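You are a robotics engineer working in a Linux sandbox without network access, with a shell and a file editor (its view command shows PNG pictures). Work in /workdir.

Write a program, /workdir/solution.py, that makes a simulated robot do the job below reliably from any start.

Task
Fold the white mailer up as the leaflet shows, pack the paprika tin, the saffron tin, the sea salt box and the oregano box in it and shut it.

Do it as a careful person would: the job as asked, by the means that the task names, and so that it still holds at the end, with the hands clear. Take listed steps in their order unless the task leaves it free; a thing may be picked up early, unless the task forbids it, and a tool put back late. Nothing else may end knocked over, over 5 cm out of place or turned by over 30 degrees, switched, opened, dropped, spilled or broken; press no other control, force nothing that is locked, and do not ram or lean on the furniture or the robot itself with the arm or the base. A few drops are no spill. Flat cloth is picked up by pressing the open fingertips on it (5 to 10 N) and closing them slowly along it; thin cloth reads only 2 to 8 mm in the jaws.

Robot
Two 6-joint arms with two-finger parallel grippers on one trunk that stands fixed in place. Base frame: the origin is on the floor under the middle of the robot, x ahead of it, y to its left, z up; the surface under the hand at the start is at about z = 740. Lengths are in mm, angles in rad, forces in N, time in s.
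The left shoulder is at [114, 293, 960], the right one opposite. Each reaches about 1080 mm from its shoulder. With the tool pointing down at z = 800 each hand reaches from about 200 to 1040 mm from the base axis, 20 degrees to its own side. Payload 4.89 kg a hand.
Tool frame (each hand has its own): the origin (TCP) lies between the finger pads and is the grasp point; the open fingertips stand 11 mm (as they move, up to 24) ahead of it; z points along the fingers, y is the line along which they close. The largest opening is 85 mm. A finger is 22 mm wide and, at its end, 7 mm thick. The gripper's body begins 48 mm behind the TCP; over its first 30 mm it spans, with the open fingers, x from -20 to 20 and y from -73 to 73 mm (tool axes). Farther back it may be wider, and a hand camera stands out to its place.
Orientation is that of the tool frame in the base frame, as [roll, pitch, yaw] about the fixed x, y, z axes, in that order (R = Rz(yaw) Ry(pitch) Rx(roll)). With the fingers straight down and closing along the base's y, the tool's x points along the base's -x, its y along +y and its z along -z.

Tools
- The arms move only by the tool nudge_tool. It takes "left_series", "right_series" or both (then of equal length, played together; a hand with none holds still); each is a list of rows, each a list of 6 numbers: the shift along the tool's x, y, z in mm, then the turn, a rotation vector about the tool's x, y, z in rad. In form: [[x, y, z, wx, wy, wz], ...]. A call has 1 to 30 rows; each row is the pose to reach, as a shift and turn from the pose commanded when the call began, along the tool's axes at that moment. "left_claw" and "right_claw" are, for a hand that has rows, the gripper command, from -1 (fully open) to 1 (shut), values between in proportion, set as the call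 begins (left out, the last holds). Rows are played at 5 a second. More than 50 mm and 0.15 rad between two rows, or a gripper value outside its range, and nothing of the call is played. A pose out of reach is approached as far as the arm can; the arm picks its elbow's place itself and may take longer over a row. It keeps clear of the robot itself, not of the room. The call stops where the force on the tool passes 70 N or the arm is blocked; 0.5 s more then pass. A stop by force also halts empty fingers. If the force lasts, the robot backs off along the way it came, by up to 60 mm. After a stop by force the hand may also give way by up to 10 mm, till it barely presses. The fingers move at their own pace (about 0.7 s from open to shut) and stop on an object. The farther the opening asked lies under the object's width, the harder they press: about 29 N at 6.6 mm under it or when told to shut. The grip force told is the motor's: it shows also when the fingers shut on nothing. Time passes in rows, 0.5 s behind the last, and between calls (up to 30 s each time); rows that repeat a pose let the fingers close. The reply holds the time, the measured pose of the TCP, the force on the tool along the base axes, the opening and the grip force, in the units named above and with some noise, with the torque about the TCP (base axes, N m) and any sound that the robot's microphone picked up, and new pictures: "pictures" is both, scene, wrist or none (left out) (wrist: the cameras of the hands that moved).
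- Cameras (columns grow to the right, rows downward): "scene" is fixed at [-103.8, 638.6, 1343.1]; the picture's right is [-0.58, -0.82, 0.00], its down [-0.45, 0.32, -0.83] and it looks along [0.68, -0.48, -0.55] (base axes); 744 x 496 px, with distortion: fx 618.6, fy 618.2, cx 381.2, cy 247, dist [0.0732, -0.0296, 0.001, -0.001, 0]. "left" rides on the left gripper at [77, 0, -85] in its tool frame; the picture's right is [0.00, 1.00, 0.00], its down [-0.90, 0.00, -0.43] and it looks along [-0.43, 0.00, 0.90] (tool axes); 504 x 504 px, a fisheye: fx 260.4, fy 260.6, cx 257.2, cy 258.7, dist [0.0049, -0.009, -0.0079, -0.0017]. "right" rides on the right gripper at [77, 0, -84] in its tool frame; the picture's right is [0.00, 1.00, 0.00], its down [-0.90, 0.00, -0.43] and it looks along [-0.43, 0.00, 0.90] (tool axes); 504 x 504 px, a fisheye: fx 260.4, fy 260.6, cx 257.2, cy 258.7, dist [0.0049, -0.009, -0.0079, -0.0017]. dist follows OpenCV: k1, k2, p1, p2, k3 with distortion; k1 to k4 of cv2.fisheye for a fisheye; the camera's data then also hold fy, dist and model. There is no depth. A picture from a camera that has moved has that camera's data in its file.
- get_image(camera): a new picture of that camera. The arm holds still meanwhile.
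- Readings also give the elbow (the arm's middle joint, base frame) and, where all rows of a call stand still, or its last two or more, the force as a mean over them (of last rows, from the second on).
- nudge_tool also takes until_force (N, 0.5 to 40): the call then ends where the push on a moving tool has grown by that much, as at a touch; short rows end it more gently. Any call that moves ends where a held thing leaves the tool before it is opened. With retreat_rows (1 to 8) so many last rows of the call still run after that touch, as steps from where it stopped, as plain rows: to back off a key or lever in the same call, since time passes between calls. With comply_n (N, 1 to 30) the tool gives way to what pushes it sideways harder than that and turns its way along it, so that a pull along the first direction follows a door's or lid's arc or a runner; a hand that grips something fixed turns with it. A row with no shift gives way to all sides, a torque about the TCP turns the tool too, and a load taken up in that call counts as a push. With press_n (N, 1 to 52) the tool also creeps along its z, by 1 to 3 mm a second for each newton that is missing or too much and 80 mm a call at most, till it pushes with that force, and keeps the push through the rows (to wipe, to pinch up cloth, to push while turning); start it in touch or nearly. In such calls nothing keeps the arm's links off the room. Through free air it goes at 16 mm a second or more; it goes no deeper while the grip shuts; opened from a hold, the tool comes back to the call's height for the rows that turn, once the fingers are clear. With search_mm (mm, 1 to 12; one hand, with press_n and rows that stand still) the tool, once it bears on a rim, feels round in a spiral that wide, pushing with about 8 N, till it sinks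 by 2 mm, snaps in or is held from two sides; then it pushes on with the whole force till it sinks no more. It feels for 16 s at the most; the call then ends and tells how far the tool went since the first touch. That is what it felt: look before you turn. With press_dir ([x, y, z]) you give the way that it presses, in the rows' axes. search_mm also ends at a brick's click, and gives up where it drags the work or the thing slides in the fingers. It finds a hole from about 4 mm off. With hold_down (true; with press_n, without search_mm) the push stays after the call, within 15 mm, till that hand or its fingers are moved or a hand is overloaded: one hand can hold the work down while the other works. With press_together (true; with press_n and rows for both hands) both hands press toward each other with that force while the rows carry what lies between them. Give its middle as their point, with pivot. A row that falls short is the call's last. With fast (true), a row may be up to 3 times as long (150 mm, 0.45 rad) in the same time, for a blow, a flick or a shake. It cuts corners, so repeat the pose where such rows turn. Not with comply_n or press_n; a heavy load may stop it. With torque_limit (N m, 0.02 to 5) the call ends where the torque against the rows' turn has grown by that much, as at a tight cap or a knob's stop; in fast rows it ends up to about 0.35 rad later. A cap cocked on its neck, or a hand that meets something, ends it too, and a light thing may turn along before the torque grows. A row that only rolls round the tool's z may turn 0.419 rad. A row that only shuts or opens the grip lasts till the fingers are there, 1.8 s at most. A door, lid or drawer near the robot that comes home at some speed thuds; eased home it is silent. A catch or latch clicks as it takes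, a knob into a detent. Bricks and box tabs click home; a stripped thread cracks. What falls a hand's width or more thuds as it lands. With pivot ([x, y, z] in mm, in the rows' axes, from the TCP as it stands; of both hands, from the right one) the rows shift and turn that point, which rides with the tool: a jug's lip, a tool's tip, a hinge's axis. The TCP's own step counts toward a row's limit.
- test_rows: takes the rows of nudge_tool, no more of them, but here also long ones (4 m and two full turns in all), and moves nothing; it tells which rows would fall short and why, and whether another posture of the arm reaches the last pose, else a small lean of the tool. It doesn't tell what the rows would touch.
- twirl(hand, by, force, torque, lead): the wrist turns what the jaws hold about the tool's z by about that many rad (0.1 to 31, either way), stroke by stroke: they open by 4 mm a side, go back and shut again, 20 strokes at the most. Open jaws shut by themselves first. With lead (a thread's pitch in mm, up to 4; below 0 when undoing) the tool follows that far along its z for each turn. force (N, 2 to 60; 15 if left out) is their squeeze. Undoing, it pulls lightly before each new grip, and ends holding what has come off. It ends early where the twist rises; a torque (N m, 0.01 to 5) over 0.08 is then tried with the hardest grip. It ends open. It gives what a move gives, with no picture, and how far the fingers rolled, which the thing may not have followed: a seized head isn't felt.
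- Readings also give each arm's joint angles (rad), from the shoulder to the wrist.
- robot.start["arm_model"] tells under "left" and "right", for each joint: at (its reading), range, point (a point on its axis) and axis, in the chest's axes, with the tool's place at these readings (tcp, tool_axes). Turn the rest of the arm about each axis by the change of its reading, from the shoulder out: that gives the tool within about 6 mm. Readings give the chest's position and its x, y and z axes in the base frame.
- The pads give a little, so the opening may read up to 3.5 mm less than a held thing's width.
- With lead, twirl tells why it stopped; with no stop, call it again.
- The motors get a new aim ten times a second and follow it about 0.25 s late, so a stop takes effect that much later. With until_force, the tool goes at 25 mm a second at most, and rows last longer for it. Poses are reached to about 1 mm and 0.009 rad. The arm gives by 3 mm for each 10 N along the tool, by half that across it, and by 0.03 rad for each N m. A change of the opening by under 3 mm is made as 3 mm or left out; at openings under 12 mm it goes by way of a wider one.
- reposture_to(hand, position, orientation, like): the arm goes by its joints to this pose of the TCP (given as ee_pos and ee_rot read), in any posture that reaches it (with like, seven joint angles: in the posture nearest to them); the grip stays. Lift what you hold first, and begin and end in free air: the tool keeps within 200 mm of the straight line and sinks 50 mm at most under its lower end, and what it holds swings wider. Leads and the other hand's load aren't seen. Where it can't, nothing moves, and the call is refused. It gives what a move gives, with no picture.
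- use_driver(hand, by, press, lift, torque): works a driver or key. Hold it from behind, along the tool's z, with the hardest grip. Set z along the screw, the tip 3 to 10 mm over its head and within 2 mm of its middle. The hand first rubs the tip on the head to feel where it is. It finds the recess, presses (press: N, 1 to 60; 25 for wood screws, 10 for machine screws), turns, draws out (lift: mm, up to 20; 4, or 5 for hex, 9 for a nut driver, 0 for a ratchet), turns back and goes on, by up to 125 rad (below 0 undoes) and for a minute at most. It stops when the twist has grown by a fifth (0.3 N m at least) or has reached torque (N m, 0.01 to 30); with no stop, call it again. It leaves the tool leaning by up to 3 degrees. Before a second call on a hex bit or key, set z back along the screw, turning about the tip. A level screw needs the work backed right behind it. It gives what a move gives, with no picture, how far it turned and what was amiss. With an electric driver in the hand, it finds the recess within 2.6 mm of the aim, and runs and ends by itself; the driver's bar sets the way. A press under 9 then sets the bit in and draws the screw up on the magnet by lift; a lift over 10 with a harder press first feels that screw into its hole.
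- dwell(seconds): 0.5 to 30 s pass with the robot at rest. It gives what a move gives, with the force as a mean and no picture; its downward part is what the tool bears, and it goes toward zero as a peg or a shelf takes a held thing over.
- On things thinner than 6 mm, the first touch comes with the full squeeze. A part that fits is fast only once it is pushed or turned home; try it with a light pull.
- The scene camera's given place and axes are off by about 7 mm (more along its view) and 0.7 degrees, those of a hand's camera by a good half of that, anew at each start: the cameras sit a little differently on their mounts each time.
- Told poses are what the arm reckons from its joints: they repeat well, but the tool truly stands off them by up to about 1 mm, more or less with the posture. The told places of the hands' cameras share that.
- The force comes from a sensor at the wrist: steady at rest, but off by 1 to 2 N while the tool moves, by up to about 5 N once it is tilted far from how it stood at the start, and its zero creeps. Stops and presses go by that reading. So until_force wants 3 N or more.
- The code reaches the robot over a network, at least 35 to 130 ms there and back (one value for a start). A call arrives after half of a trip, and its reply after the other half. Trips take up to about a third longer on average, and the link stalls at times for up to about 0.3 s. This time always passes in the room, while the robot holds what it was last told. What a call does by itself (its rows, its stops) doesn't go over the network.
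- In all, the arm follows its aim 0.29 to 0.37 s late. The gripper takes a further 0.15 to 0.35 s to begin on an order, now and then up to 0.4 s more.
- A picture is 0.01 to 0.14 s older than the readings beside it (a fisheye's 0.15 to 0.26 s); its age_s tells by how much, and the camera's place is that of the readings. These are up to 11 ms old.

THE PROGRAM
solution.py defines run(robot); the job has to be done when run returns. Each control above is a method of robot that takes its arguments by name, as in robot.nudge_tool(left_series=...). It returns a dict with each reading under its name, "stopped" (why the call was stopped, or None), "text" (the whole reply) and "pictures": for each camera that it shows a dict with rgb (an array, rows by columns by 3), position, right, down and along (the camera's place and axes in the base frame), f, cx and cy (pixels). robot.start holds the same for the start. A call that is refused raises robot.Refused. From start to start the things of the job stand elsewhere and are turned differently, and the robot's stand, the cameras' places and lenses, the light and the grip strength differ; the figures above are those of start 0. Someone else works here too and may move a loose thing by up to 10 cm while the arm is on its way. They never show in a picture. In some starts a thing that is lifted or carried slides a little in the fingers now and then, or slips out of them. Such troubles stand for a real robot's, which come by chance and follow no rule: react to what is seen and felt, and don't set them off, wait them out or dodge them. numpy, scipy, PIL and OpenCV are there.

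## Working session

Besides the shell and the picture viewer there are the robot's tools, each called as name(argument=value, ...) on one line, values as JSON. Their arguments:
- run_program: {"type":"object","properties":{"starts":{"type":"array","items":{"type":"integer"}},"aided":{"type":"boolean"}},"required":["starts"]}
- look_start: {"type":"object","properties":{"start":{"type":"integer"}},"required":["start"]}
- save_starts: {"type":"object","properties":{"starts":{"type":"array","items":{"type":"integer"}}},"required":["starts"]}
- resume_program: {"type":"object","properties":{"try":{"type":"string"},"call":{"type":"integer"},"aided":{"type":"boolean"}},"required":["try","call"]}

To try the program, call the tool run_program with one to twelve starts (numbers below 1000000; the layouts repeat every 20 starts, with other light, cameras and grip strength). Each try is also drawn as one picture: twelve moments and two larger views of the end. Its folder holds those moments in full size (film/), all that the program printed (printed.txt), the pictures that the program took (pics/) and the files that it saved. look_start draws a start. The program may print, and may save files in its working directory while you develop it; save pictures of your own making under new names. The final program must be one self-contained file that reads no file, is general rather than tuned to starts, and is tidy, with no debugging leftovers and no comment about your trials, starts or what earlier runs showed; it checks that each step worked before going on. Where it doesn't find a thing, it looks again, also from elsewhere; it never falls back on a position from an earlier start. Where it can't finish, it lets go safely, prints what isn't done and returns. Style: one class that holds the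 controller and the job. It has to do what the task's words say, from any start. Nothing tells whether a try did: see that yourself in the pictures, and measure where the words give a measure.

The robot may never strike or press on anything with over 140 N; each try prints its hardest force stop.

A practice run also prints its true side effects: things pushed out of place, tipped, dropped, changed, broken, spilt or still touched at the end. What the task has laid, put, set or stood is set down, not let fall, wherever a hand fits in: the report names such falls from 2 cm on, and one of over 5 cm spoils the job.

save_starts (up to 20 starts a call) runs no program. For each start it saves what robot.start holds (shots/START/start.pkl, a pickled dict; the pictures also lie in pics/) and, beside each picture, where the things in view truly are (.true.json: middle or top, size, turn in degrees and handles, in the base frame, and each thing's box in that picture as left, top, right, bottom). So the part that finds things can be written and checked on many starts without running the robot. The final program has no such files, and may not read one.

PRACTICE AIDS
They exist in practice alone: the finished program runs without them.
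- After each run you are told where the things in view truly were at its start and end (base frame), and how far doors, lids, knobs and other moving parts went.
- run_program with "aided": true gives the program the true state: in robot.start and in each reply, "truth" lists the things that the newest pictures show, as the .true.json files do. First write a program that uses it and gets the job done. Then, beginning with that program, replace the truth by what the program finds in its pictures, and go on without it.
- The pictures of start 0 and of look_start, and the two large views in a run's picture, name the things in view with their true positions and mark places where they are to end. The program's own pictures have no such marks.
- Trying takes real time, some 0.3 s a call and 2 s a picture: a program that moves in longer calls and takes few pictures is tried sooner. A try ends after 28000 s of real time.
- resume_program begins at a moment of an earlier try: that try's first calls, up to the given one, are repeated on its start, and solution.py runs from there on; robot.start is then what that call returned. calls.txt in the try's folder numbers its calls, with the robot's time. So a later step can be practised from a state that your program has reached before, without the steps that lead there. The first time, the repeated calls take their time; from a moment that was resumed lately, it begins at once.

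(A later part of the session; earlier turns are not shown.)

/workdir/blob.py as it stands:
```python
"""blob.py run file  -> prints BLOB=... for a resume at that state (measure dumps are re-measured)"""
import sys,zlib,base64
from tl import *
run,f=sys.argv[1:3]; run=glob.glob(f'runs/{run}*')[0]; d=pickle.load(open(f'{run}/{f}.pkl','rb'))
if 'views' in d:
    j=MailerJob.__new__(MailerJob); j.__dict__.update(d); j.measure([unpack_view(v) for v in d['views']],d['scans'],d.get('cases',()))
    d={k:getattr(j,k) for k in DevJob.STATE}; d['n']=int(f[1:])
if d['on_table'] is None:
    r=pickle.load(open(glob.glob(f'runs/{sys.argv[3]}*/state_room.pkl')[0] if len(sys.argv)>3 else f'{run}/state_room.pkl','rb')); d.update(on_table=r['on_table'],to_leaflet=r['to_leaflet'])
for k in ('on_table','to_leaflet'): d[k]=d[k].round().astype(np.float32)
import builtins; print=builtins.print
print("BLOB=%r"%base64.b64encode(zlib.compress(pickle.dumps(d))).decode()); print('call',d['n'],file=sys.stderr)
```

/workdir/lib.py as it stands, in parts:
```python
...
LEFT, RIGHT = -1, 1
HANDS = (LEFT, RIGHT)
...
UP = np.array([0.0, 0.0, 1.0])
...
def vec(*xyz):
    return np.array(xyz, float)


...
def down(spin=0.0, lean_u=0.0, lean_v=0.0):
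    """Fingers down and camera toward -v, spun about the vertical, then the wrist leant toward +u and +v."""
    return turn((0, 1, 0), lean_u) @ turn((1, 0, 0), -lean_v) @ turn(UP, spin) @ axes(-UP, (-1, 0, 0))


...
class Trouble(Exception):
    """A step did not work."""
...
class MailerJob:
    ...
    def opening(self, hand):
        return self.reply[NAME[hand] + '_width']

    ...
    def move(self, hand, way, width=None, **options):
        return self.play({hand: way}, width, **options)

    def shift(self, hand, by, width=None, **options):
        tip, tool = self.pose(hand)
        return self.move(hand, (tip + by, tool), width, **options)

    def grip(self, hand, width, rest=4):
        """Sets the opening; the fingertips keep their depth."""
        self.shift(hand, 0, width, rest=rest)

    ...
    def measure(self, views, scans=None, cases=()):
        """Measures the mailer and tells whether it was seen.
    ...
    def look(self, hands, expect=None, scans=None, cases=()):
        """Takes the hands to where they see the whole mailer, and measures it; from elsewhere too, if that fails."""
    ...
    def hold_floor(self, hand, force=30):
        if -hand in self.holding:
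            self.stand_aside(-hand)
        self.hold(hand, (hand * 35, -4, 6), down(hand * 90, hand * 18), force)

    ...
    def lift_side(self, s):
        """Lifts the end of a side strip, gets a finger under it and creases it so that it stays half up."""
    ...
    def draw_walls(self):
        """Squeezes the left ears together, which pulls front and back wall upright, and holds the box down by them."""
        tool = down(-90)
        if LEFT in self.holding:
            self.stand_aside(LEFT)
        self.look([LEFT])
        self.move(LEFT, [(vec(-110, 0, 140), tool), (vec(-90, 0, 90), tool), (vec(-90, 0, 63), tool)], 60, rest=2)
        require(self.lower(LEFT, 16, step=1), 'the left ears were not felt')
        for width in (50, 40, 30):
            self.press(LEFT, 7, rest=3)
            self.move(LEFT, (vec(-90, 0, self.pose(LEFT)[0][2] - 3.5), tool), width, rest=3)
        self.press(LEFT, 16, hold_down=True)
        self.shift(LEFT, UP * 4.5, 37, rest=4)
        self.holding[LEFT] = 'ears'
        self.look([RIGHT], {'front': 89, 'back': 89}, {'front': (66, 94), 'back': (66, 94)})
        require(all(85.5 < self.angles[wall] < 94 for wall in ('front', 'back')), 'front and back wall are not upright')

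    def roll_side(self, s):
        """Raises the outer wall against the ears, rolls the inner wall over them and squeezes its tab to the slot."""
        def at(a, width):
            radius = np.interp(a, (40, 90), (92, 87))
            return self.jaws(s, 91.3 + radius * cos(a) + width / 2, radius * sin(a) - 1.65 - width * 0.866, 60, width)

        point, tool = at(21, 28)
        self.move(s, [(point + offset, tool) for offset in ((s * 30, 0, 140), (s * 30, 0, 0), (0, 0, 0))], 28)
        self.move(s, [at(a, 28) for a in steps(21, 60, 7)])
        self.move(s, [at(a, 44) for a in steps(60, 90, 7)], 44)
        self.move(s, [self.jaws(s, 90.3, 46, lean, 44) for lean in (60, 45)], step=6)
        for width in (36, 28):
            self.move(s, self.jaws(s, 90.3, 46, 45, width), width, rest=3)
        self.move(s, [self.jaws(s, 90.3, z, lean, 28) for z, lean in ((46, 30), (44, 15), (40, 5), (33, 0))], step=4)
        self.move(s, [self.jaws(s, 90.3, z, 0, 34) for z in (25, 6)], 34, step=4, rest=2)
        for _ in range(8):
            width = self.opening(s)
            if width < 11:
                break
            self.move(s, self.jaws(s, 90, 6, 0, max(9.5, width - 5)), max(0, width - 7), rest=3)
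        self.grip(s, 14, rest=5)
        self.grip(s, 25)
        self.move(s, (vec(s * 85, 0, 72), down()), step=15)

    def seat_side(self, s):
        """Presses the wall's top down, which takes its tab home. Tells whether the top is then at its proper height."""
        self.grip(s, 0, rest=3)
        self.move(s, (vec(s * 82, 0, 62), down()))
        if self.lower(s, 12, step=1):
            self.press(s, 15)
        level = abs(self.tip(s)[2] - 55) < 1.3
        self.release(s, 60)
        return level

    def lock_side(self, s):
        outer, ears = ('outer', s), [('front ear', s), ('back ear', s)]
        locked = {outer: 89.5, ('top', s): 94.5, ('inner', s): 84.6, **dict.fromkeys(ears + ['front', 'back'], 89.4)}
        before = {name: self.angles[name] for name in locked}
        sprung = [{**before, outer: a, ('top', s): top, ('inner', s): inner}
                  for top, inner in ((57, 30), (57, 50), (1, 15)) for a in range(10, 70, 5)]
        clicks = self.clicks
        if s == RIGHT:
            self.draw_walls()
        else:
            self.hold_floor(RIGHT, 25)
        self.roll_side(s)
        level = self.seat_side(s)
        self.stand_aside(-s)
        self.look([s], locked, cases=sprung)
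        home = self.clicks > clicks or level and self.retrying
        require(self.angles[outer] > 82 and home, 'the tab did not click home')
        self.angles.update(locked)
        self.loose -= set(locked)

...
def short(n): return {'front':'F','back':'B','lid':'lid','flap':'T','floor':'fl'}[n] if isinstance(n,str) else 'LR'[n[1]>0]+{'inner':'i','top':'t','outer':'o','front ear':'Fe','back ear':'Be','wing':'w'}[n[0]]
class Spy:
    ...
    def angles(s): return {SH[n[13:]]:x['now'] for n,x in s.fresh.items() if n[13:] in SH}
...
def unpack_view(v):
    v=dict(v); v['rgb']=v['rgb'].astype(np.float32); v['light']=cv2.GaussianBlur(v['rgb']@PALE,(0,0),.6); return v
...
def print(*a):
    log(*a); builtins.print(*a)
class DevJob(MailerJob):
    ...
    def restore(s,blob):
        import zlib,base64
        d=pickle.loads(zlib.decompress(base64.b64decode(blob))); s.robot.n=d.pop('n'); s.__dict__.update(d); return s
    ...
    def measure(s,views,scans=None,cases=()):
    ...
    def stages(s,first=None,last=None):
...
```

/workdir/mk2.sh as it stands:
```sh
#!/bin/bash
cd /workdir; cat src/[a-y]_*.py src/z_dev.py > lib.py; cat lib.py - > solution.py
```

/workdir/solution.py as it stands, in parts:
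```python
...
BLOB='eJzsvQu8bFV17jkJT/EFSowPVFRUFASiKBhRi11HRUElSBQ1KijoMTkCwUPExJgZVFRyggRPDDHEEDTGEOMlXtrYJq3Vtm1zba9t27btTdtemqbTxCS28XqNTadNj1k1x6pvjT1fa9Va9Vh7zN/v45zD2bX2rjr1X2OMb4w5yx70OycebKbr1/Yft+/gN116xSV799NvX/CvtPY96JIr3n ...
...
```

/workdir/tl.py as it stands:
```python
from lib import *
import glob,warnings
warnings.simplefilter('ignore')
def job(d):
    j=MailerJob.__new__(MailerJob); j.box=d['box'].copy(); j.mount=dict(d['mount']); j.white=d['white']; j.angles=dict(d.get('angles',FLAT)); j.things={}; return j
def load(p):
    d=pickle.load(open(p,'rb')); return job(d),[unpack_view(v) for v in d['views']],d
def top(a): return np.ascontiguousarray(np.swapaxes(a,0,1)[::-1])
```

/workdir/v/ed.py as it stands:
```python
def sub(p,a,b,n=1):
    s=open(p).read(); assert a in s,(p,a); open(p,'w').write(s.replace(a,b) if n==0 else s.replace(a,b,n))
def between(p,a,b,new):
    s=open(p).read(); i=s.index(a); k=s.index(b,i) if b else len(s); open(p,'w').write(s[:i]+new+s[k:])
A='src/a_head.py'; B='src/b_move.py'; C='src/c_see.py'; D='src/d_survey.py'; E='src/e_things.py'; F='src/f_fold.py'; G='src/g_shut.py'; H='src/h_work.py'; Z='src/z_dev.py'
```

resume_program(try="082_start25", call=192, aided=true)

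```text
start 25: the program ran to its end; ended at 491 s after 29 calls; force stops 0; side effects: kit box left front ear is still touched; kit box left back ear is still touched; picture: runs/084_start25/film.png
truly, at the start (base frame, mm): white mailer middle [484.0, -53.0, 741.0], turned -105.0 degrees; paprika tin middle [471.0, 355.0, 749.0], turned -150.0 degrees; white mailer inside top [488.0, -54.0, 743.0], turned -105.0 degrees; saffron tin middle [396.0, -334.0, 748.0], turned -162.0 degrees; sea salt box middle [498.0, -296.0, 749.0], turned -43.0 degrees; oregano box middle [620.0, 181.0, 749.0], turned -131.0 degrees; white mailer left inner wall middle [529.0, 115.0, 741.0], turned to -0.0 degrees (shut 90.0, open 0.0); white mailer left wall top middle [522.0, 87.0, 741.0], turned to -0.0 degrees (shut 90.0, open 0.0); white mailer left outer wall middle [514.0, 58.0, 741.0], turned to -0.0 degrees (shut 90.0, open 0.0); white mailer right lid wing middle [609.0, -186.0, 741.0], turned to 0.0 degrees (shut 90.0, open 0.0); white mailer left back ear middle [586.0, 31.0, 741.0], turned to 0.0 degrees (shut 90.0, open 0.0); white mailer left front ear middle [438.0, 71.0, 741.0], turned to -0.0 degrees (shut 90.0, open 0.0); white mailer right back ear middle [530.0, -176.0, 741.0], turned to 0.0 degrees (shut 90.0, open 0.0); white mailer left lid wing middle [659.0, 0.0, 741.0], turned to 0.0 degrees (shut 90.0, open 0.0); white mailer right inner wall middle [439.0, -220.0, 741.0], turned to -0.0 degrees (shut 90.0, open 0.0); white mailer right wall top middle [446.0, -192.0, 741.0], turned to -0.0 degrees (shut 90.0, open 0.0)
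truly, at the end (base frame, mm): white mailer middle [522.0, -1.0, 741.0], turned -91.0 degrees; paprika tin middle [416.0, 324.0, 749.0], turned -180.0 degrees; white mailer inside top [526.0, -1.0, 743.0], turned -91.0 degrees; saffron tin middle [396.0, -334.0, 748.0], turned -162.0 degrees; sea salt box middle [625.0, -295.0, 749.0], turned 0.0 degrees; oregano box middle [629.0, 263.0, 749.0], turned 180.0 degrees; white mailer left back ear middle [554.0, 87.0, 768.0], turned to 81.9 degrees (shut 90.0, open 0.0); white mailer left front ear middle [492.0, 88.0, 768.0], turned to 80.9 degrees (shut 90.0, open 0.0); white mailer left outer wall middle [523.0, 114.0, 742.0], turned to 0.4 degrees (shut 90.0, open 0.0); white mailer left wall top middle [524.0, 144.0, 742.0], turned to -0.0 degrees (shut 90.0, open 0.0); white mailer left lid wing middle [607.0, 94.0, 836.0], turned to 0.0 degrees (shut 90.0, open 0.0); white mailer left inner wall middle [524.0, 173.0, 742.0], turned to -0.0 degrees (shut 90.0, open 0.0); white mailer back wall middle [575.0, -2.0, 768.0], turned to 85.7 degrees (shut 90.0, open 0.0); white mailer front wall middle [468.0, 0.0, 768.0], turned to 86.3 degrees (shut 90.0, open 0.0); white mailer lid middle [605.0, -2.0, 836.0], turned to -29.6 degrees (shut 90.0, open 0.0); white mailer right lid wing middle [604.0, -98.0, 836.0], turned to 0.0 degrees (shut 90.0, open 0.0)
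truly, parts that move: white mailer left inner wall turns from 90 (shut) to 0 (open) degrees: -0 at the start, -0 to -0 on the way, -0 at the end; white mailer left wall top turns from 90 (shut) to 0 (open) degrees: -0 at the start, -0 to -0 on the way, -0 at the end; white mailer left outer wall turns from 90 (shut) to 0 (open) degrees: -0 at the start, -0 to 0.4 on the way, 0.4 at the end; white mailer right lid wing turns from 90 (shut) to 0 (open) degrees: 0 at the start, 0 to 0.1 on the way, 0 at the end; white mailer left back ear turns from 90 (shut) to 0 (open) degrees: 0 at the start, 0 to 144.3 on the way, 81.9 at the end; white mailer left front ear turns from 90 (shut) to 0 (open) degrees: -0 at the start, -0 to 146.1 on the way, 80.9 at the end; white mailer right back ear turns from 90 (shut) to 0 (open) degrees: 0 at the start, -12.3 to 144.2 on the way, 78.4 at the end; white mailer left lid wing turns from 90 (shut) to 0 (open) degrees: 0 at the start, 0 to 0 on the way, 0 at the end
[-3.000e-01  5.235e+02 -1.000e+00]
50 [-90.6  -0.1  48.9] 48.0 [-1.2  0.3  6.7] 81.9 80.5
40 [-89.6  -0.3  45.5] 38.4 [-1.3  0.4  8.2] 88.5 87.4
30 [-90.1   0.2  42.8] 28.8 [0.4 0.8 7.3] 91.5 91.0
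p [-89.8   0.7  41.3] 29.3 [-0.2  0.2 13.5] 92.7 92.7
4.5/37 [-90.2  -0.3  41.9] 36.7 [-0.1  0.7  7.8] 91.4 91.2
up [-90.1   0.1  42. ] 36.7 [-0.4  0.4  6. ] 91.4 90.8
up [-89.9   0.4  42.5] 36.7 [-1.3  0.6  5.3] 90.5 90.1
up [-89.8   0.2  43.1] 36.7 [-1.4  0.6  5.2] 89.6 89.3
up [-89.9   0.1  43.7] 36.5 [-1.2  0.5  5.3] 88.7 88.5
41 [-89.7   0.3  44.8] 42.5 [-1.3  0.8  7.3] 86.7 85.9
up [-89.8   0.3  45.2] 42.0 [-0.4  0.6  5.7] 86.3 85.7
```

```bash
cd /workdir && cat > t12.py <<'EOF'
import glob,pickle,sys
from tl import *
import builtins; print=builtins.print
for run in sorted(glob.glob('runs/07[015]*')):
    for f in sorted(glob.glob(run+'/m*.pkl')):
        d=pickle.load(open(f,'rb'))
        if 'draw_walls' in d['who'] and d['scans'] and 'front' in d['scans']:
            j=MailerJob.__new__(MailerJob); j.__dict__.update(d); j.measure([unpack_view(v) for v in d['views']],d['scans'],d.get('cases',()))
            print(run[5:],[(round(j.angles[k],1),d['A'].get(k)) for k in('front','back')])
EOF
python3 t12.py | sed 's/np.float64//g'
```

```text
070_start3 [((88.9), 88.8), ((89.0), 88.5)]
070_start4 [((85.7), 85.2), ((84.5), 83.5)]
070_start4 [((90.2), 89.9), ((90.1), 89.8)]
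070_start5 [((88.6), 88.5), ((87.2), 87.8)]
070_start6 [((88.4), 88.2), ((88.5), 88.5)]
070_start8 [((88.2), 88.2), ((88.7), 88.9)]
070_start9 [((88.9), 88.6), ((89.2), 89.6)]
071_start30 [((88.6), 88.1), ((88.9), 88.8)]
071_start32 [((89.9), 89.6), ((89.8), 89.0)]
071_start34 [((87.9), 87.7), ((88.5), 88.4)]
071_start35 [((89.0), 88.8), ((88.3), 88.6)]
071_start36 [((87.9), 87.5), ((86.5), 86.2)]
071_start37 [((90.3), 90.0), ((91.0), 90.1)]
075_start37 [((90.6), 90.7), ((91.0), 90.5)]
```

```bash
cd /workdir && python3 - <<'EOF'
exec(open('v/ed.py').read())
between(F,"        self.shift(LEFT, UP * 4.5, 37, rest=4)","    def roll_side(",'''        self.holding[LEFT] = 'ears'
        walls, rise = ('front', 'back'), 7.5
        for _ in range(3):                  # leaning in, the walls would catch the inner wall as it rolls over
            self.shift(LEFT, UP * rise, 37, rest=4)
            self.look([RIGHT], dict.fromkeys(walls, 88), dict.fromkeys(walls, (66, 94)))
            angles = [self.angles[wall] for wall in walls]
            if 86 < min(angles) and max(angles) < 89.8:
                return
            rise = np.clip(0.8 * (np.mean(angles) - 88), -3, 3)
        raise Trouble('front and back wall are not upright')

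    def flatten_side(self, s):
        """Sweeps a side strip that has taken its bend at the wrong crease out flat again."""
        self.hold_floor(-s)
        way = [(vec(s * u, 0, z), down()) for u, z in ((55, 58), (100, 57), (118, 42), (150, 30), (175, 14), (184, 4))]
        self.move(s, [(vec(s * 55, 0, z), down()) for z in (140, 90)], 0)
        self.move(s, way, step=8, rest=10)
        self.shift(s, (s * 15, 0, 110), step=15)
        creases = [('outer', s), ('top', s), ('inner', s)]
        self.look([s], dict.fromkeys(creases, 18), dict.fromkeys(creases, (0, 50)))

''')
sub(F,"        self.grip(s, 25)\n","        self.grip(s, 34)\n")
sub(F,"""        self.grip(s, 0, rest=3)
        self.move(s, (vec(s * 82, 0, 62), down()))""","""        self.grip(s, 0)
        if self.opening(s) > 3:
            self.grip(s, 70)
            raise Trouble('the side wall has sprung open')
        self.move(s, (vec(s * 82, 0, 62), down()))""")
between(F,"    def lock_side(self","        clicks = self.clicks",'''    def lock_side(self, s):
        outer, top, inner, ears = ('outer', s), ('top', s), ('inner', s), [('front ear', s), ('back ear', s)]
        if self.angles[inner] > self.angles[top] + 30 and self.angles[inner] > 55:
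            self.flatten_side(s)
        if self.angles[outer] <= 30:
            self.lift_side(s)
        locked = {outer: 89.5, top: 94.5, inner: 84.6, **dict.fromkeys(ears + ['front', 'back'], 89.4)}
        before = {name: self.angles[name] for name in locked}
        sprung = [{**before, outer: a, top: b, inner: c}
                  for a in range(10, 70, 5) for b, c in ((57, 30), (57, 50), (30, 80), (1, 15))]
''')
EOF
python3 blob.py 071_start37 m267 > v/blob; (cat v/blob; cat <<'EOF'
def run(robot):
    j=DevJob(robot).restore(BLOB); s=LEFT; j.retrying=True
    print({short(k):round(v) for k,v in j.angles.items()})
    j.look(HANDS,scans={(k,s):(0,100) for k in('outer','top','inner')})
    j.trace=('flatten_side','lift_side','roll_side'); j.peek=('Lo','Lt','Li')
    j.stages('lockL','lockL')
EOF
) | ./mk2.sh
```

```text
call 267
```

resume_program(try="071_start37", call=267, aided=true)

```text
start 37: the program ran to its end; ended at 1124 s after 309 calls; force stops 0; side effects: none; picture: runs/085_start37/film.png
truly, at the start (base frame, mm): white mailer middle [417.0, -10.0, 741.0], turned -97.0 degrees; paprika tin middle [515.0, 223.0, 749.0], turned -89.0 degrees; white mailer inside top [421.0, -10.0, 743.0], turned -97.0 degrees; saffron tin middle [512.0, -234.0, 748.0], turned -95.0 degrees; sea salt box middle [352.0, -267.0, 749.0], turned -55.0 degrees; oregano box middle [386.0, 269.0, 749.0], turned -78.0 degrees; white mailer left back ear middle [506.0, 87.0, 741.0], turned to 0.0 degrees (shut 90.0, open 0.0); white mailer left inner wall middle [438.0, 163.0, 741.0], turned to -0.0 degrees (shut 90.0, open 0.0); white mailer left wall top middle [435.0, 134.0, 741.0], turned to -0.0 degrees (shut 90.0, open 0.0);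 white mailer left lid wing middle [583.0, 67.0, 741.0], turned to 0.0 degrees (shut 90.0, open 0.0); white mailer left outer wall middle [431.0, 104.0, 741.0], turned to -0.0 degrees (shut 90.0, open 0.0); white mailer right lid wing middle [560.0, -124.0, 741.0], turned to 0.0 degrees (shut 90.0, open 0.0); white mailer right back ear middle [480.0, -126.0, 741.0], turned to 0.0 degrees (shut 90.0, open 0.0); white mailer right inner wall middle [396.0, -183.0, 741.0], turned to -0.0 degrees (shut 90.0, open 0.0); white mailer right wall top middle [400.0, -154.0, 741.0], turned to -0.0 degrees (shut 90.0, open 0.0); white mailer right outer wall middle [403.0, -124.0, 741.0], turned to -0.0 degrees (shut 90.0, open 0.0)
truly, at the end (base frame, mm): white mailer middle [480.0, 2.0, 741.0], turned -89.0 degrees; paprika tin middle [575.0, 269.0, 749.0], turned 0.0 degrees; white mailer inside top [484.0, 2.0, 743.0], turned -89.0 degrees; saffron tin middle [577.0, -268.0, 748.0], turned 180.0 degrees; sea salt box middle [352.0, -267.0, 749.0], turned -55.0 degrees; oregano box middle [386.0, 269.0, 749.0], turned -78.0 degrees; white mailer tuck flap middle [597.0, 3.0, 899.0], turned to -0.0 degrees (shut 90.0, open 0.0); white mailer right lid wing middle [560.0, -94.0, 838.0], turned to -0.0 degrees (shut 90.0, open 0.0); white mailer lid middle [559.0, 2.0, 837.0], turned to -30.0 degrees (shut 90.0, open 0.0); white mailer right wall top middle [481.0, -84.0, 794.0], turned to 94.1 degrees (shut 90.0, open 0.0); white mailer left lid wing middle [558.0, 98.0, 838.0], turned to -0.0 degrees (shut 90.0, open 0.0); white mailer right inner wall middle [481.0, -80.0, 768.0], turned to 85.1 degrees (shut 90.0, open 0.0); white mailer right outer wall middle [481.0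, -87.0, 768.0], turned to 89.5 degrees (shut 90.0, open 0.0); white mailer left inner wall middle [478.0, 150.0, 790.0], turned to 30.7 degrees (shut 90.0, open 0.0); white mailer front wall middle [428.0, 1.0, 768.0], turned to 88.2 degrees (shut 90.0, open 0.0); white mailer back wall middle [532.0, 2.0, 768.0], turned to 88.5 degrees (shut 90.0, open 0.0)
truly, parts that move: white mailer left back ear turns from 90 (shut) to 0 (open) degrees: 0 at the start, 0 to 144.7 on the way, 80.1 at the end; white mailer left inner wall turns from 90 (shut) to 0 (open) degrees: -0 at the start, -6.6 to 139.6 on the way, 30.7 at the end; white mailer left wall top turns from 90 (shut) to 0 (open) degrees: -0 at the start, -0 to 58.1 on the way, 23.8 at the end; white mailer left lid wing turns from 90 (shut) to 0 (open) degrees: 0 at the start, 0 to 0 on the way, -0 at the end; white mailer left outer wall turns from 90 (shut) to 0 (open) degrees: -0 at the start, -0.1 to 90.5 on the way, 21.2 at the end; white mailer right lid wing turns from 90 (shut) to 0 (open) degrees: 0 at the start, 0 to 0 on the way, -0 at the end; white mailer right back ear turns from 90 (shut) to 0 (open) degrees: 0 at the start, -11.7 to 144.2 on the way, 89.4 at the end; white mailer right inner wall turns from 90 (shut) to 0 (open) degrees: -0 at the start, -0 to 108.8 on the way, 85.1 at the end
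-2.5 w44 Li=31 Lt=24 Lo=22
   481 side/lift_side l -57.4,-0.4,114.2 F 0.3,-1.5,-2.2 w44 Li=33 Lt=25
   483 side/lift_side l -200.9,0.1,167.3 F 0.5,-1.3,-2.5 w44 Li=31 Lo=21
   485 side/lift_side l -63.5,-29.8,198.5 F 0.8,-0.0,-1.6 w0 Lo=21
Trouble with the left side wall: the side strip would not lift.
  at 487 [] 
498  q=0.77 box=-2,480,0 Lt=37(24) Li=20(31)
   500 old_floor/hold r 35.1,-4.9,70.1 F 0.3,-0.6,-0.4 w0
   502 old_floor/hold r 35.4,-3.9,13.7 F 0.3,0.1,-0.1 w0 Lo=21
   506 old_floor/hold l -63.1,-29.2,197.9 F 0.5,-0.5,-1.5 w0 Lo=21
   510 side/lift_side l -198.4,-0.6,23.2 F -0.0,-0.9,-2.2 w44 Li=31 Lt=24 Lo=21
   512 side/lift_side l -172.3,0.2,23.4 F 0.3,-1.6,-2.5 w44 Li=31 Lt=24 Lo=21
   514 side/lift_side l -57.4,0.1,114.0 F 0.5,-0.9,-2.2 w44 Li=33 Lt=25
   516 side/lift_side l -200.9,-0.4,166.9 F 0.9,-0.9,-2.6 w44 Li=31 Lo=21
   518 side/lift_side l -63.1,-28.8,198.0 F 1.0,-0.1,-1.4 w0 Lo=21
   522 side/lift_side l -198.4,-0.3,22.9 F -0.0,-1.3,-2.4 w44 Li=31 Lt=24 Lo=21
   524 side/lift_side l -172.2,0.3,23.2 F -0.1,-1.0,-2.6 w44 Li=31 Lt=24 Lo=21
   526 side/lift_side l -57.5,-0.5,113.5 F 0.4,-0.6,-1.7 w44 Li=33 Lt=25
   528 side/lift_side l -201.1,-0.6,166.3 F 0.7,-0.1,-2.4 w44 Li=31 Lo=21
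   530 side/lift_side l -63.7,-29.0,197.2 F 0.4,-0.3,-1.3 w0 Lo=21
   534 side/lift_side l -198.5,-0.3,22.8 F 0.6,-1.1,-1.9 w44 Li=31 Lt=24 Lo=21
   536 side/lift_side l -172.4,0.0,23.0 F 0.1,-1.0,-2.1 w44 Li=31 Lt=24 Lo=21
   538 side/lift_side l -57.8,0.3,113.7 F -0.5,-1.1,-2.7 w44 Li=33 Lt=25
   540 side/lift_side l -200.8,-0.2,166.9 F 0.4,-1.2,-2.3 w44 Li=31 Lo=21
   542 side/lift_side l -63.8,-29.1,197.6 F 0.7,-0.2,-1.2 w0 Lo=21
   546 side/lift_side l -198.7,-0.5,23.4 F 0.3,-0.6,-1.2 w44 Li=31 Lt=24 Lo=21
   548 side/lift_side l -172.1,-0.4,23.0 F 0.2,-0.4,-1.7 w44 Li=31 Lt=24 Lo=21
   550 side/lift_side l -57.9,0.0,113.4 F -0.1,-0.5,-1.8 w44 Li=33 Lt=25
   552 side/lift_side l -201.2,-0.5,166.7 F 0.2,-0.6,-2.3 w44 Li=31 Lo=21
   554 side/lift_side l -63.8,-28.9,198.3 F 0.3,-0.1,-1.0 w0 Lo=21
   558 side/lift_side l -198.8,-0.2,23.0 F 0.2,-0.6,-1.6 w44 Li=31 Lt=24 Lo=21
   560 side/lift_side l -172.5,0.3,23.0 F -0.6,-0.9,-1.9 w44 Li=31 Lt=24 Lo=21
   562 side/lift_side l -57.8,0.4,113.8 F -0.3,-0.9,-1.5 w44 Li=33 Lt=25
   564 side/lift_side l -200.8,-0.4,166.7 F 0.3,-0.8,-2.5 w44 Li=31 Lo=21
   566 side/lift_side l -63.9,-29.1,198.4 F -0.2,-0.2,-0.6 w0 Lo=21
Trouble with the left side wall: the side strip would not lift.
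  at 568 [] 
FAILED lockL
```

```bash
cd /workdir; wc -l src/*.py; cat src/f_fold.py
```

```text
  229 src/a_head.py
  160 src/b_move.py
  263 src/c_see.py
   99 src/d_survey.py
  258 src/e_things.py
  258 src/f_fold.py
  179 src/g_shut.py
   57 src/h_work.py
  104 src/z_dev.py
 1607 total
    # ------------------------------------------------------------------ folding the tray

    def prise(self, hand, pivot, out, length, preload, angle):
        """Presses a fingertip against the cut edge of a flat panel and lifts the edge by friction."""
        pivot, out = vec(*pivot, 0), vec(*out, 0)
        tool = down(np.degrees(np.arctan2(out[0], -out[1])))
        beside = pivot + out * (length + 17)
        self.move(hand, [(beside + UP * z, tool) for z in (110, 40, 5)], 0, rest=2)
        idle = self.force(hand)
        if not self.lower(hand, 9, force=3, step=0.7):
            raise Trouble('no table was felt beside the mailer')
        start, lead = self.pose(hand)[0] - out * 6 - UP * 0.3, preload * 0.3
        self.move(hand, [(start + out * 5, tool), (start - out * lead, tool)], step=3, rest=2)
        for _ in range(5):
            missing = preload - (self.force(hand) - idle) @ out
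            if -2.5 < missing < 1.5:
                break
            more = np.clip(missing * 0.35, -3, 3)
            lead += more
            self.shift(hand, -out * more, step=2, rest=2)
        crept = (self.tip(hand) - start) @ out
        hinge = start + out * (crept - length)

        def at(a):
            radius = length - lead - crept - preload / 10 * min(1, a / 20)      # makes up for what the blank gives
            return hinge + out * (radius * cos(a) + CARD / 2 * sin(a)) + UP * radius * sin(a), tool

        rises = np.r_[1, 2.5, 4.5, 7, 10, np.arange(14, np.radians(angle) * length, 6)]
        self.move(hand, [at(a) for a in np.r_[np.degrees(rises / length), angle]], rest=2)
        self.move(hand, (hinge + out * (length + 8) + UP * length * 0.6, tool), step=6)
        self.nudge_box(*out[:2] * crept)

    def push_over(self, hand, pivot, out, length, angle, twice=False):
        """Gets a fingertip under a lifted panel and folds it well past upright, so that it springs back to standing."""
        pivot, out = vec(*pivot, 0.5), vec(*out, 0)
        tool = down(np.degrees(np.arctan2(out[0], -out[1])))

        def at(a):
            if a > 90:
                reach, z = (length - 11) * cos(a), (length - 11) * sin(a) - CARD * cos(a)
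            else:
                radius = length - np.interp(a, (50, 85), (2, 0))
                reach, z = radius * cos(a), max(0, radius * sin(a) - 11)
            return pivot + out * (11 + reach + CARD / 2 * sin(a)) + UP * z, tool

        beside = pivot + out * (length + 15)
        way = [(beside + UP * z, tool) for z in (max(self.pose(hand)[0][2], 30), 3)]
        self.move(hand, way + [at(a) for a in steps(12, angle, 6)], 0, rest=20 if twice else 2)
        if twice:
            self.move(hand, [at(a) for a in np.r_[steps(angle, 95, 6), steps(95, angle, 6)]], rest=20)
        way = [at(a) for a in steps(angle, 0.58 * angle - 15, 6)]
        self.move(hand, way + [(way[-1][0] + out * 8 + UP * 70, tool)])

    def stand_up(self, name, pivot, out, length, preload, angle, enough, twice=False):
        for harder in (1, 1.2, 1.4, 1.2):
            if self.angles[name] < 15:
                self.prise(RIGHT, pivot, out, length, preload * harder, 50)
            self.push_over(RIGHT, pivot, out, length, angle, twice)
            self.look([RIGHT], {name: 0.58 * angle}, {name: (0, 92)})
            if self.angles[name] > enough:
                return
        raise Trouble(f'a panel would not stand up: {name}')

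    def fold_front(self):
        self.pin_blank()
        self.stand_up('front', (12, -51.5), (0, -1), 53.2, 20, 135, 66, twice=True)

    def crank_back(self):
        """Pinches the back wall's raised ear and turns the wall up by it."""
        ear = ('back ear', RIGHT)
        wall0, ear0 = self.angles['back'], self.angles[ear]
        ear_course = ((20, 90, 135), (ear0, 0, -12)) if wall0 < 20 else ((wall0, 135), (ear0, -12))
        tool = axes((-cos(40), -sin(40), 0), UP)

        def at(wall, back=0):
            swing = np.interp(wall, *ear_course)
            return on_panel(ear, {'back': wall, ear: swing}, vec(106, 76, CARD / 2) - tool[:, 2] * back, tool)

        self.move(RIGHT, [at(wall0, 90), at(wall0, 50)], 22)
        self.move(RIGHT, at(wall0), step=12)
        self.grip(RIGHT, 0, rest=5)
        self.move(RIGHT, [at(a) for a in steps(wall0, 134, 6)], rest=20)
        self.move(RIGHT, [at(a) for a in np.r_[steps(134, 95, 6), steps(95, 134, 6)]], rest=20)
        self.move(RIGHT, [at(a) for a in steps(134, 82, 6)])
        self.grip(RIGHT, 22)
        self.move(RIGHT, [at(82, 60), at(82, 130)])

    def fold_back(self):
        ear = ('back ear', RIGHT)
        if self.angles['back'] < 20 and self.angles[ear] < 50:
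            self.pin_blank()
            self.stand_up(ear, (85, 72), (1, 0), 47.6, 8, 130, 50)
        self.hold(LEFT, (-15, -28, 4), down(0, -10, 0), 30)
        self.crank_back()
        self.look([RIGHT], {'back': 73, 'lid': -29, ear: 8}, {'back': (0, 90), 'lid': (-50, 2), ear: (0, 72)})
        require(self.angles['back'] > 60, 'the back wall does not stand')

    def hold_floor(self, hand, force=30):
        if -hand in self.holding:
            self.stand_aside(-hand)
        self.hold(hand, (hand * 35, -4, 6), down(hand * 90, hand * 18), force)

    def stand_aside(self, hand):
        self.release(hand, 60)
        self.stand_by(hand)

    def turn_ear(self, s, wall):
        """Pushes an ear in and far past square, so that it springs back to about square."""
        name, side, rest = (wall + ' ear', s), 1 if wall == 'back' else -1, self.angles[wall]

        def at(a, gap=0):
            tool = down(0, s * np.interp(a, (0, 150), (45, 25)), np.interp(a, (20, 110), (0, -18 * (side > 0))))
            spot = s * np.interp(a, (0, 80, 152), (119, 111, 126)), side * np.interp(a, (0, 80), (71, 67)), 0
            point, panel = on_panel(name, {wall: np.interp(a, (0, 60), (rest, 86)), name: a}, spot)
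            away = -panel[:, 2]
            return point + away * (gap + 11 * abs(away @ tool[:, 0]) + 7 * abs(away @ tool[:, 1])), tool

        point, tool = at(0, 14)
        offsets = (s * 55, -side * 20, 110), (s * 45, 0, 60), (s * 25, 0, 0), (0, 0, 0)
        self.move(s, [(point + offset, tool) for offset in offsets], 0)
        self.move(s, [at(a) for a in np.linspace(0, 152, 16)], rest=8)
        way = [at(a, 8) for a in range(142, 69, -10)]
        self.move(s, way + [(way[-1][0] + (s * 35, 0, 50), way[-1][1])])

    def fold_ears(self, s):
        ears = [('back ear', s), ('front ear', s)]
        self.hold_floor(-s)
        self.turn_ear(s, 'back')
        self.turn_ear(s, 'front')
        self.look([s], dict.fromkeys(ears, 79), dict.fromkeys(ears, (0, 100)))
        require(all(self.angles[ear] > 62 for ear in ears), 'an ear does not stay in')

    @staticmethod
    def jaws(s, u, z, lean, width):
        """The pose of open jaws at a side wall that puts the outer finger's tip at (u, z)."""
        return vec(s * (u - width / 2 * cos(lean)), 0, z + width / 2 * sin(lean)), down(0, s * lean)

    def lift_side(self, s):
        """Lifts the end of a side strip, gets a finger under it and creases it so that it stays half up."""
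        outer, top, inner = ('outer', s), ('top', s), ('inner', s)

        def at(a):
            return self.jaws(s, 88.3 + 97.5 * cos(a), CARD / 2 + 97.5 * sin(a), 50, 44)

        def end_height():
            return on_panel(inner, self.angles, (s * 199.6, 0, 0))[0][2]

        self.hold_floor(-s)
        for preload in (11, 13, 15, 9, 13):
            if end_height() < 7.5:
                self.prise(s, (s * 144.6, 0), (s, 0), 57.7, preload, 45)
                self.shift(s, (s * 10, 0, 60))
                self.look([s], {inner: 10, top: 3}, {inner: (0, 28)})
            if end_height() >= 7.5 and self.angles[outer] <= 30:
                self.move(s, [self.jaws(s, u, z, 50, 44) for u, z in ((230, 130), (222, 40), (212, 6.5))], 44)
                self.move(s, self.jaws(s, 186, 6.5, 50, 44), step=5)
                self.move(s, [at(a) for a in steps(0, 100, 6)], rest=8)
                self.move(s, [at(a) for a in steps(100, 55, 10)] + [self.jaws(s, 215, z, 50, 44) for z in (90, 150)])
                self.look([s], {outer: 43, top: 1, inner: 15}, {outer: (0, 60)})
            if self.angles[outer] > 30:
                self.loose.discard(inner)
                return
        raise Trouble('the side strip would not lift')

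    def draw_walls(self):
        """Squeezes the left ears together, which pulls front and back wall upright, and holds the box down by them."""
        tool = down(-90)
        if LEFT in self.holding:
            self.stand_aside(LEFT)
        self.look([LEFT])
        self.move(LEFT, [(vec(-110, 0, 140), tool), (vec(-90, 0, 90), tool), (vec(-90, 0, 63), tool)], 60, rest=2)
        require(self.lower(LEFT, 16, step=1), 'the left ears were not felt')
        for width in (50, 40, 30):
            self.press(LEFT, 7, rest=3)
            self.move(LEFT, (vec(-90, 0, self.pose(LEFT)[0][2] - 3.5), tool), width, rest=3)
        self.press(LEFT, 16, hold_down=True)
        self.holding[LEFT] = 'ears'
        walls, rise = ('front', 'back'), 7.5
        for _ in range(3):                  # leaning in, the walls would catch the inner wall as it rolls over
            self.shift(LEFT, UP * rise, 37, rest=4)
            self.look([RIGHT], dict.fromkeys(walls, 88), dict.fromkeys(walls, (66, 94)))
            angles = [self.angles[wall] for wall in walls]
            if 86 < min(angles) and max(angles) < 89.8:
                return
            rise = np.clip(0.8 * (np.mean(angles) - 88), -3, 3)
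        raise Trouble('front and back wall are not upright')

    def flatten_side(self, s):
        """Sweeps a side strip that has taken its bend at the wrong crease out flat again."""
        self.hold_floor(-s)
        way = [(vec(s * u, 0, z), down()) for u, z in ((55, 58), (100, 57), (118, 42), (150, 30), (175, 14), (184, 4))]
        self.move(s, [(vec(s * 55, 0, z), down()) for z in (140, 90)], 0)
        self.move(s, way, step=8, rest=10)
        self.shift(s, (s * 15, 0, 110), step=15)
        creases = [('outer', s), ('top', s), ('inner', s)]
        self.look([s], dict.fromkeys(creases, 18), dict.fromkeys(creases, (0, 50)))

    def roll_side(self, s):
        """Raises the outer wall against the ears, rolls the inner wall over them and squeezes its tab to the slot."""
        def at(a, width):
            radius = np.interp(a, (40, 90), (92, 87))
            return self.jaws(s, 91.3 + radius * cos(a) + width / 2, radius * sin(a) - 1.65 - width * 0.866, 60, width)

        point, tool = at(21, 28)
        self.move(s, [(point + offset, tool) for offset in ((s * 30, 0, 140), (s * 30, 0, 0), (0, 0, 0))], 28)
        self.move(s, [at(a, 28) for a in steps(21, 60, 7)])
        self.move(s, [at(a, 44) for a in steps(60, 90, 7)], 44)
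        self.move(s, [self.jaws(s, 90.3, 46, lean, 44) for lean in (60, 45)], step=6)
        for width in (36, 28):
            self.move(s, self.jaws(s, 90.3, 46, 45, width), width, rest=3)
        self.move(s, [self.jaws(s, 90.3, z, lean, 28) for z, lean in ((46, 30), (44, 15), (40, 5), (33, 0))], step=4)
        self.move(s, [self.jaws(s, 90.3, z, 0, 34) for z in (25, 6)], 34, step=4, rest=2)
        for _ in range(8):
            width = self.opening(s)
            if width < 11:
                break
            self.move(s, self.jaws(s, 90, 6, 0, max(9.5, width - 5)), max(0, width - 7), rest=3)
        self.grip(s, 14, rest=5)
        self.grip(s, 34)
        self.move(s, (vec(s * 85, 0, 72), down()), step=15)

    def seat_side(self, s):
        """Presses the wall's top down, which takes its tab home. Tells whether the top is then at its proper height."""
        self.grip(s, 0)
        if self.opening(s) > 3:
            self.grip(s, 70)
            raise Trouble('the side wall has sprung open')
        self.move(s, (vec(s * 82, 0, 62), down()))
        if self.lower(s, 12, step=1):
            self.press(s, 15)
        level = abs(self.tip(s)[2] - 55) < 1.3
        self.release(s, 60)
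        return level

    def lock_side(self, s):
        outer, top, inner, ears = ('outer', s), ('top', s), ('inner', s), [('front ear', s), ('back ear', s)]
        if self.angles[inner] > self.angles[top] + 30 and self.angles[inner] > 55:
            self.flatten_side(s)
        if self.angles[outer] <= 30:
            self.lift_side(s)
        locked = {outer: 89.5, top: 94.5, inner: 84.6, **dict.fromkeys(ears + ['front', 'back'], 89.4)}
        before = {name: self.angles[name] for name in locked}
        sprung = [{**before, outer: a, top: b, inner: c}
                  for a in range(10, 70, 5) for b, c in ((57, 30), (57, 50), (30, 80), (1, 15))]
        clicks = self.clicks
        if s == RIGHT:
            self.draw_walls()
        else:
            self.hold_floor(RIGHT, 25)
        self.roll_side(s)
        level = self.seat_side(s)
        self.stand_aside(-s)
        self.look([s], locked, cases=sprung)
        home = self.clicks > clicks or level and self.retrying
        require(self.angles[outer] > 82 and home, 'the tab did not click home')
        self.angles.update(locked)
        self.loose -= set(locked)
```

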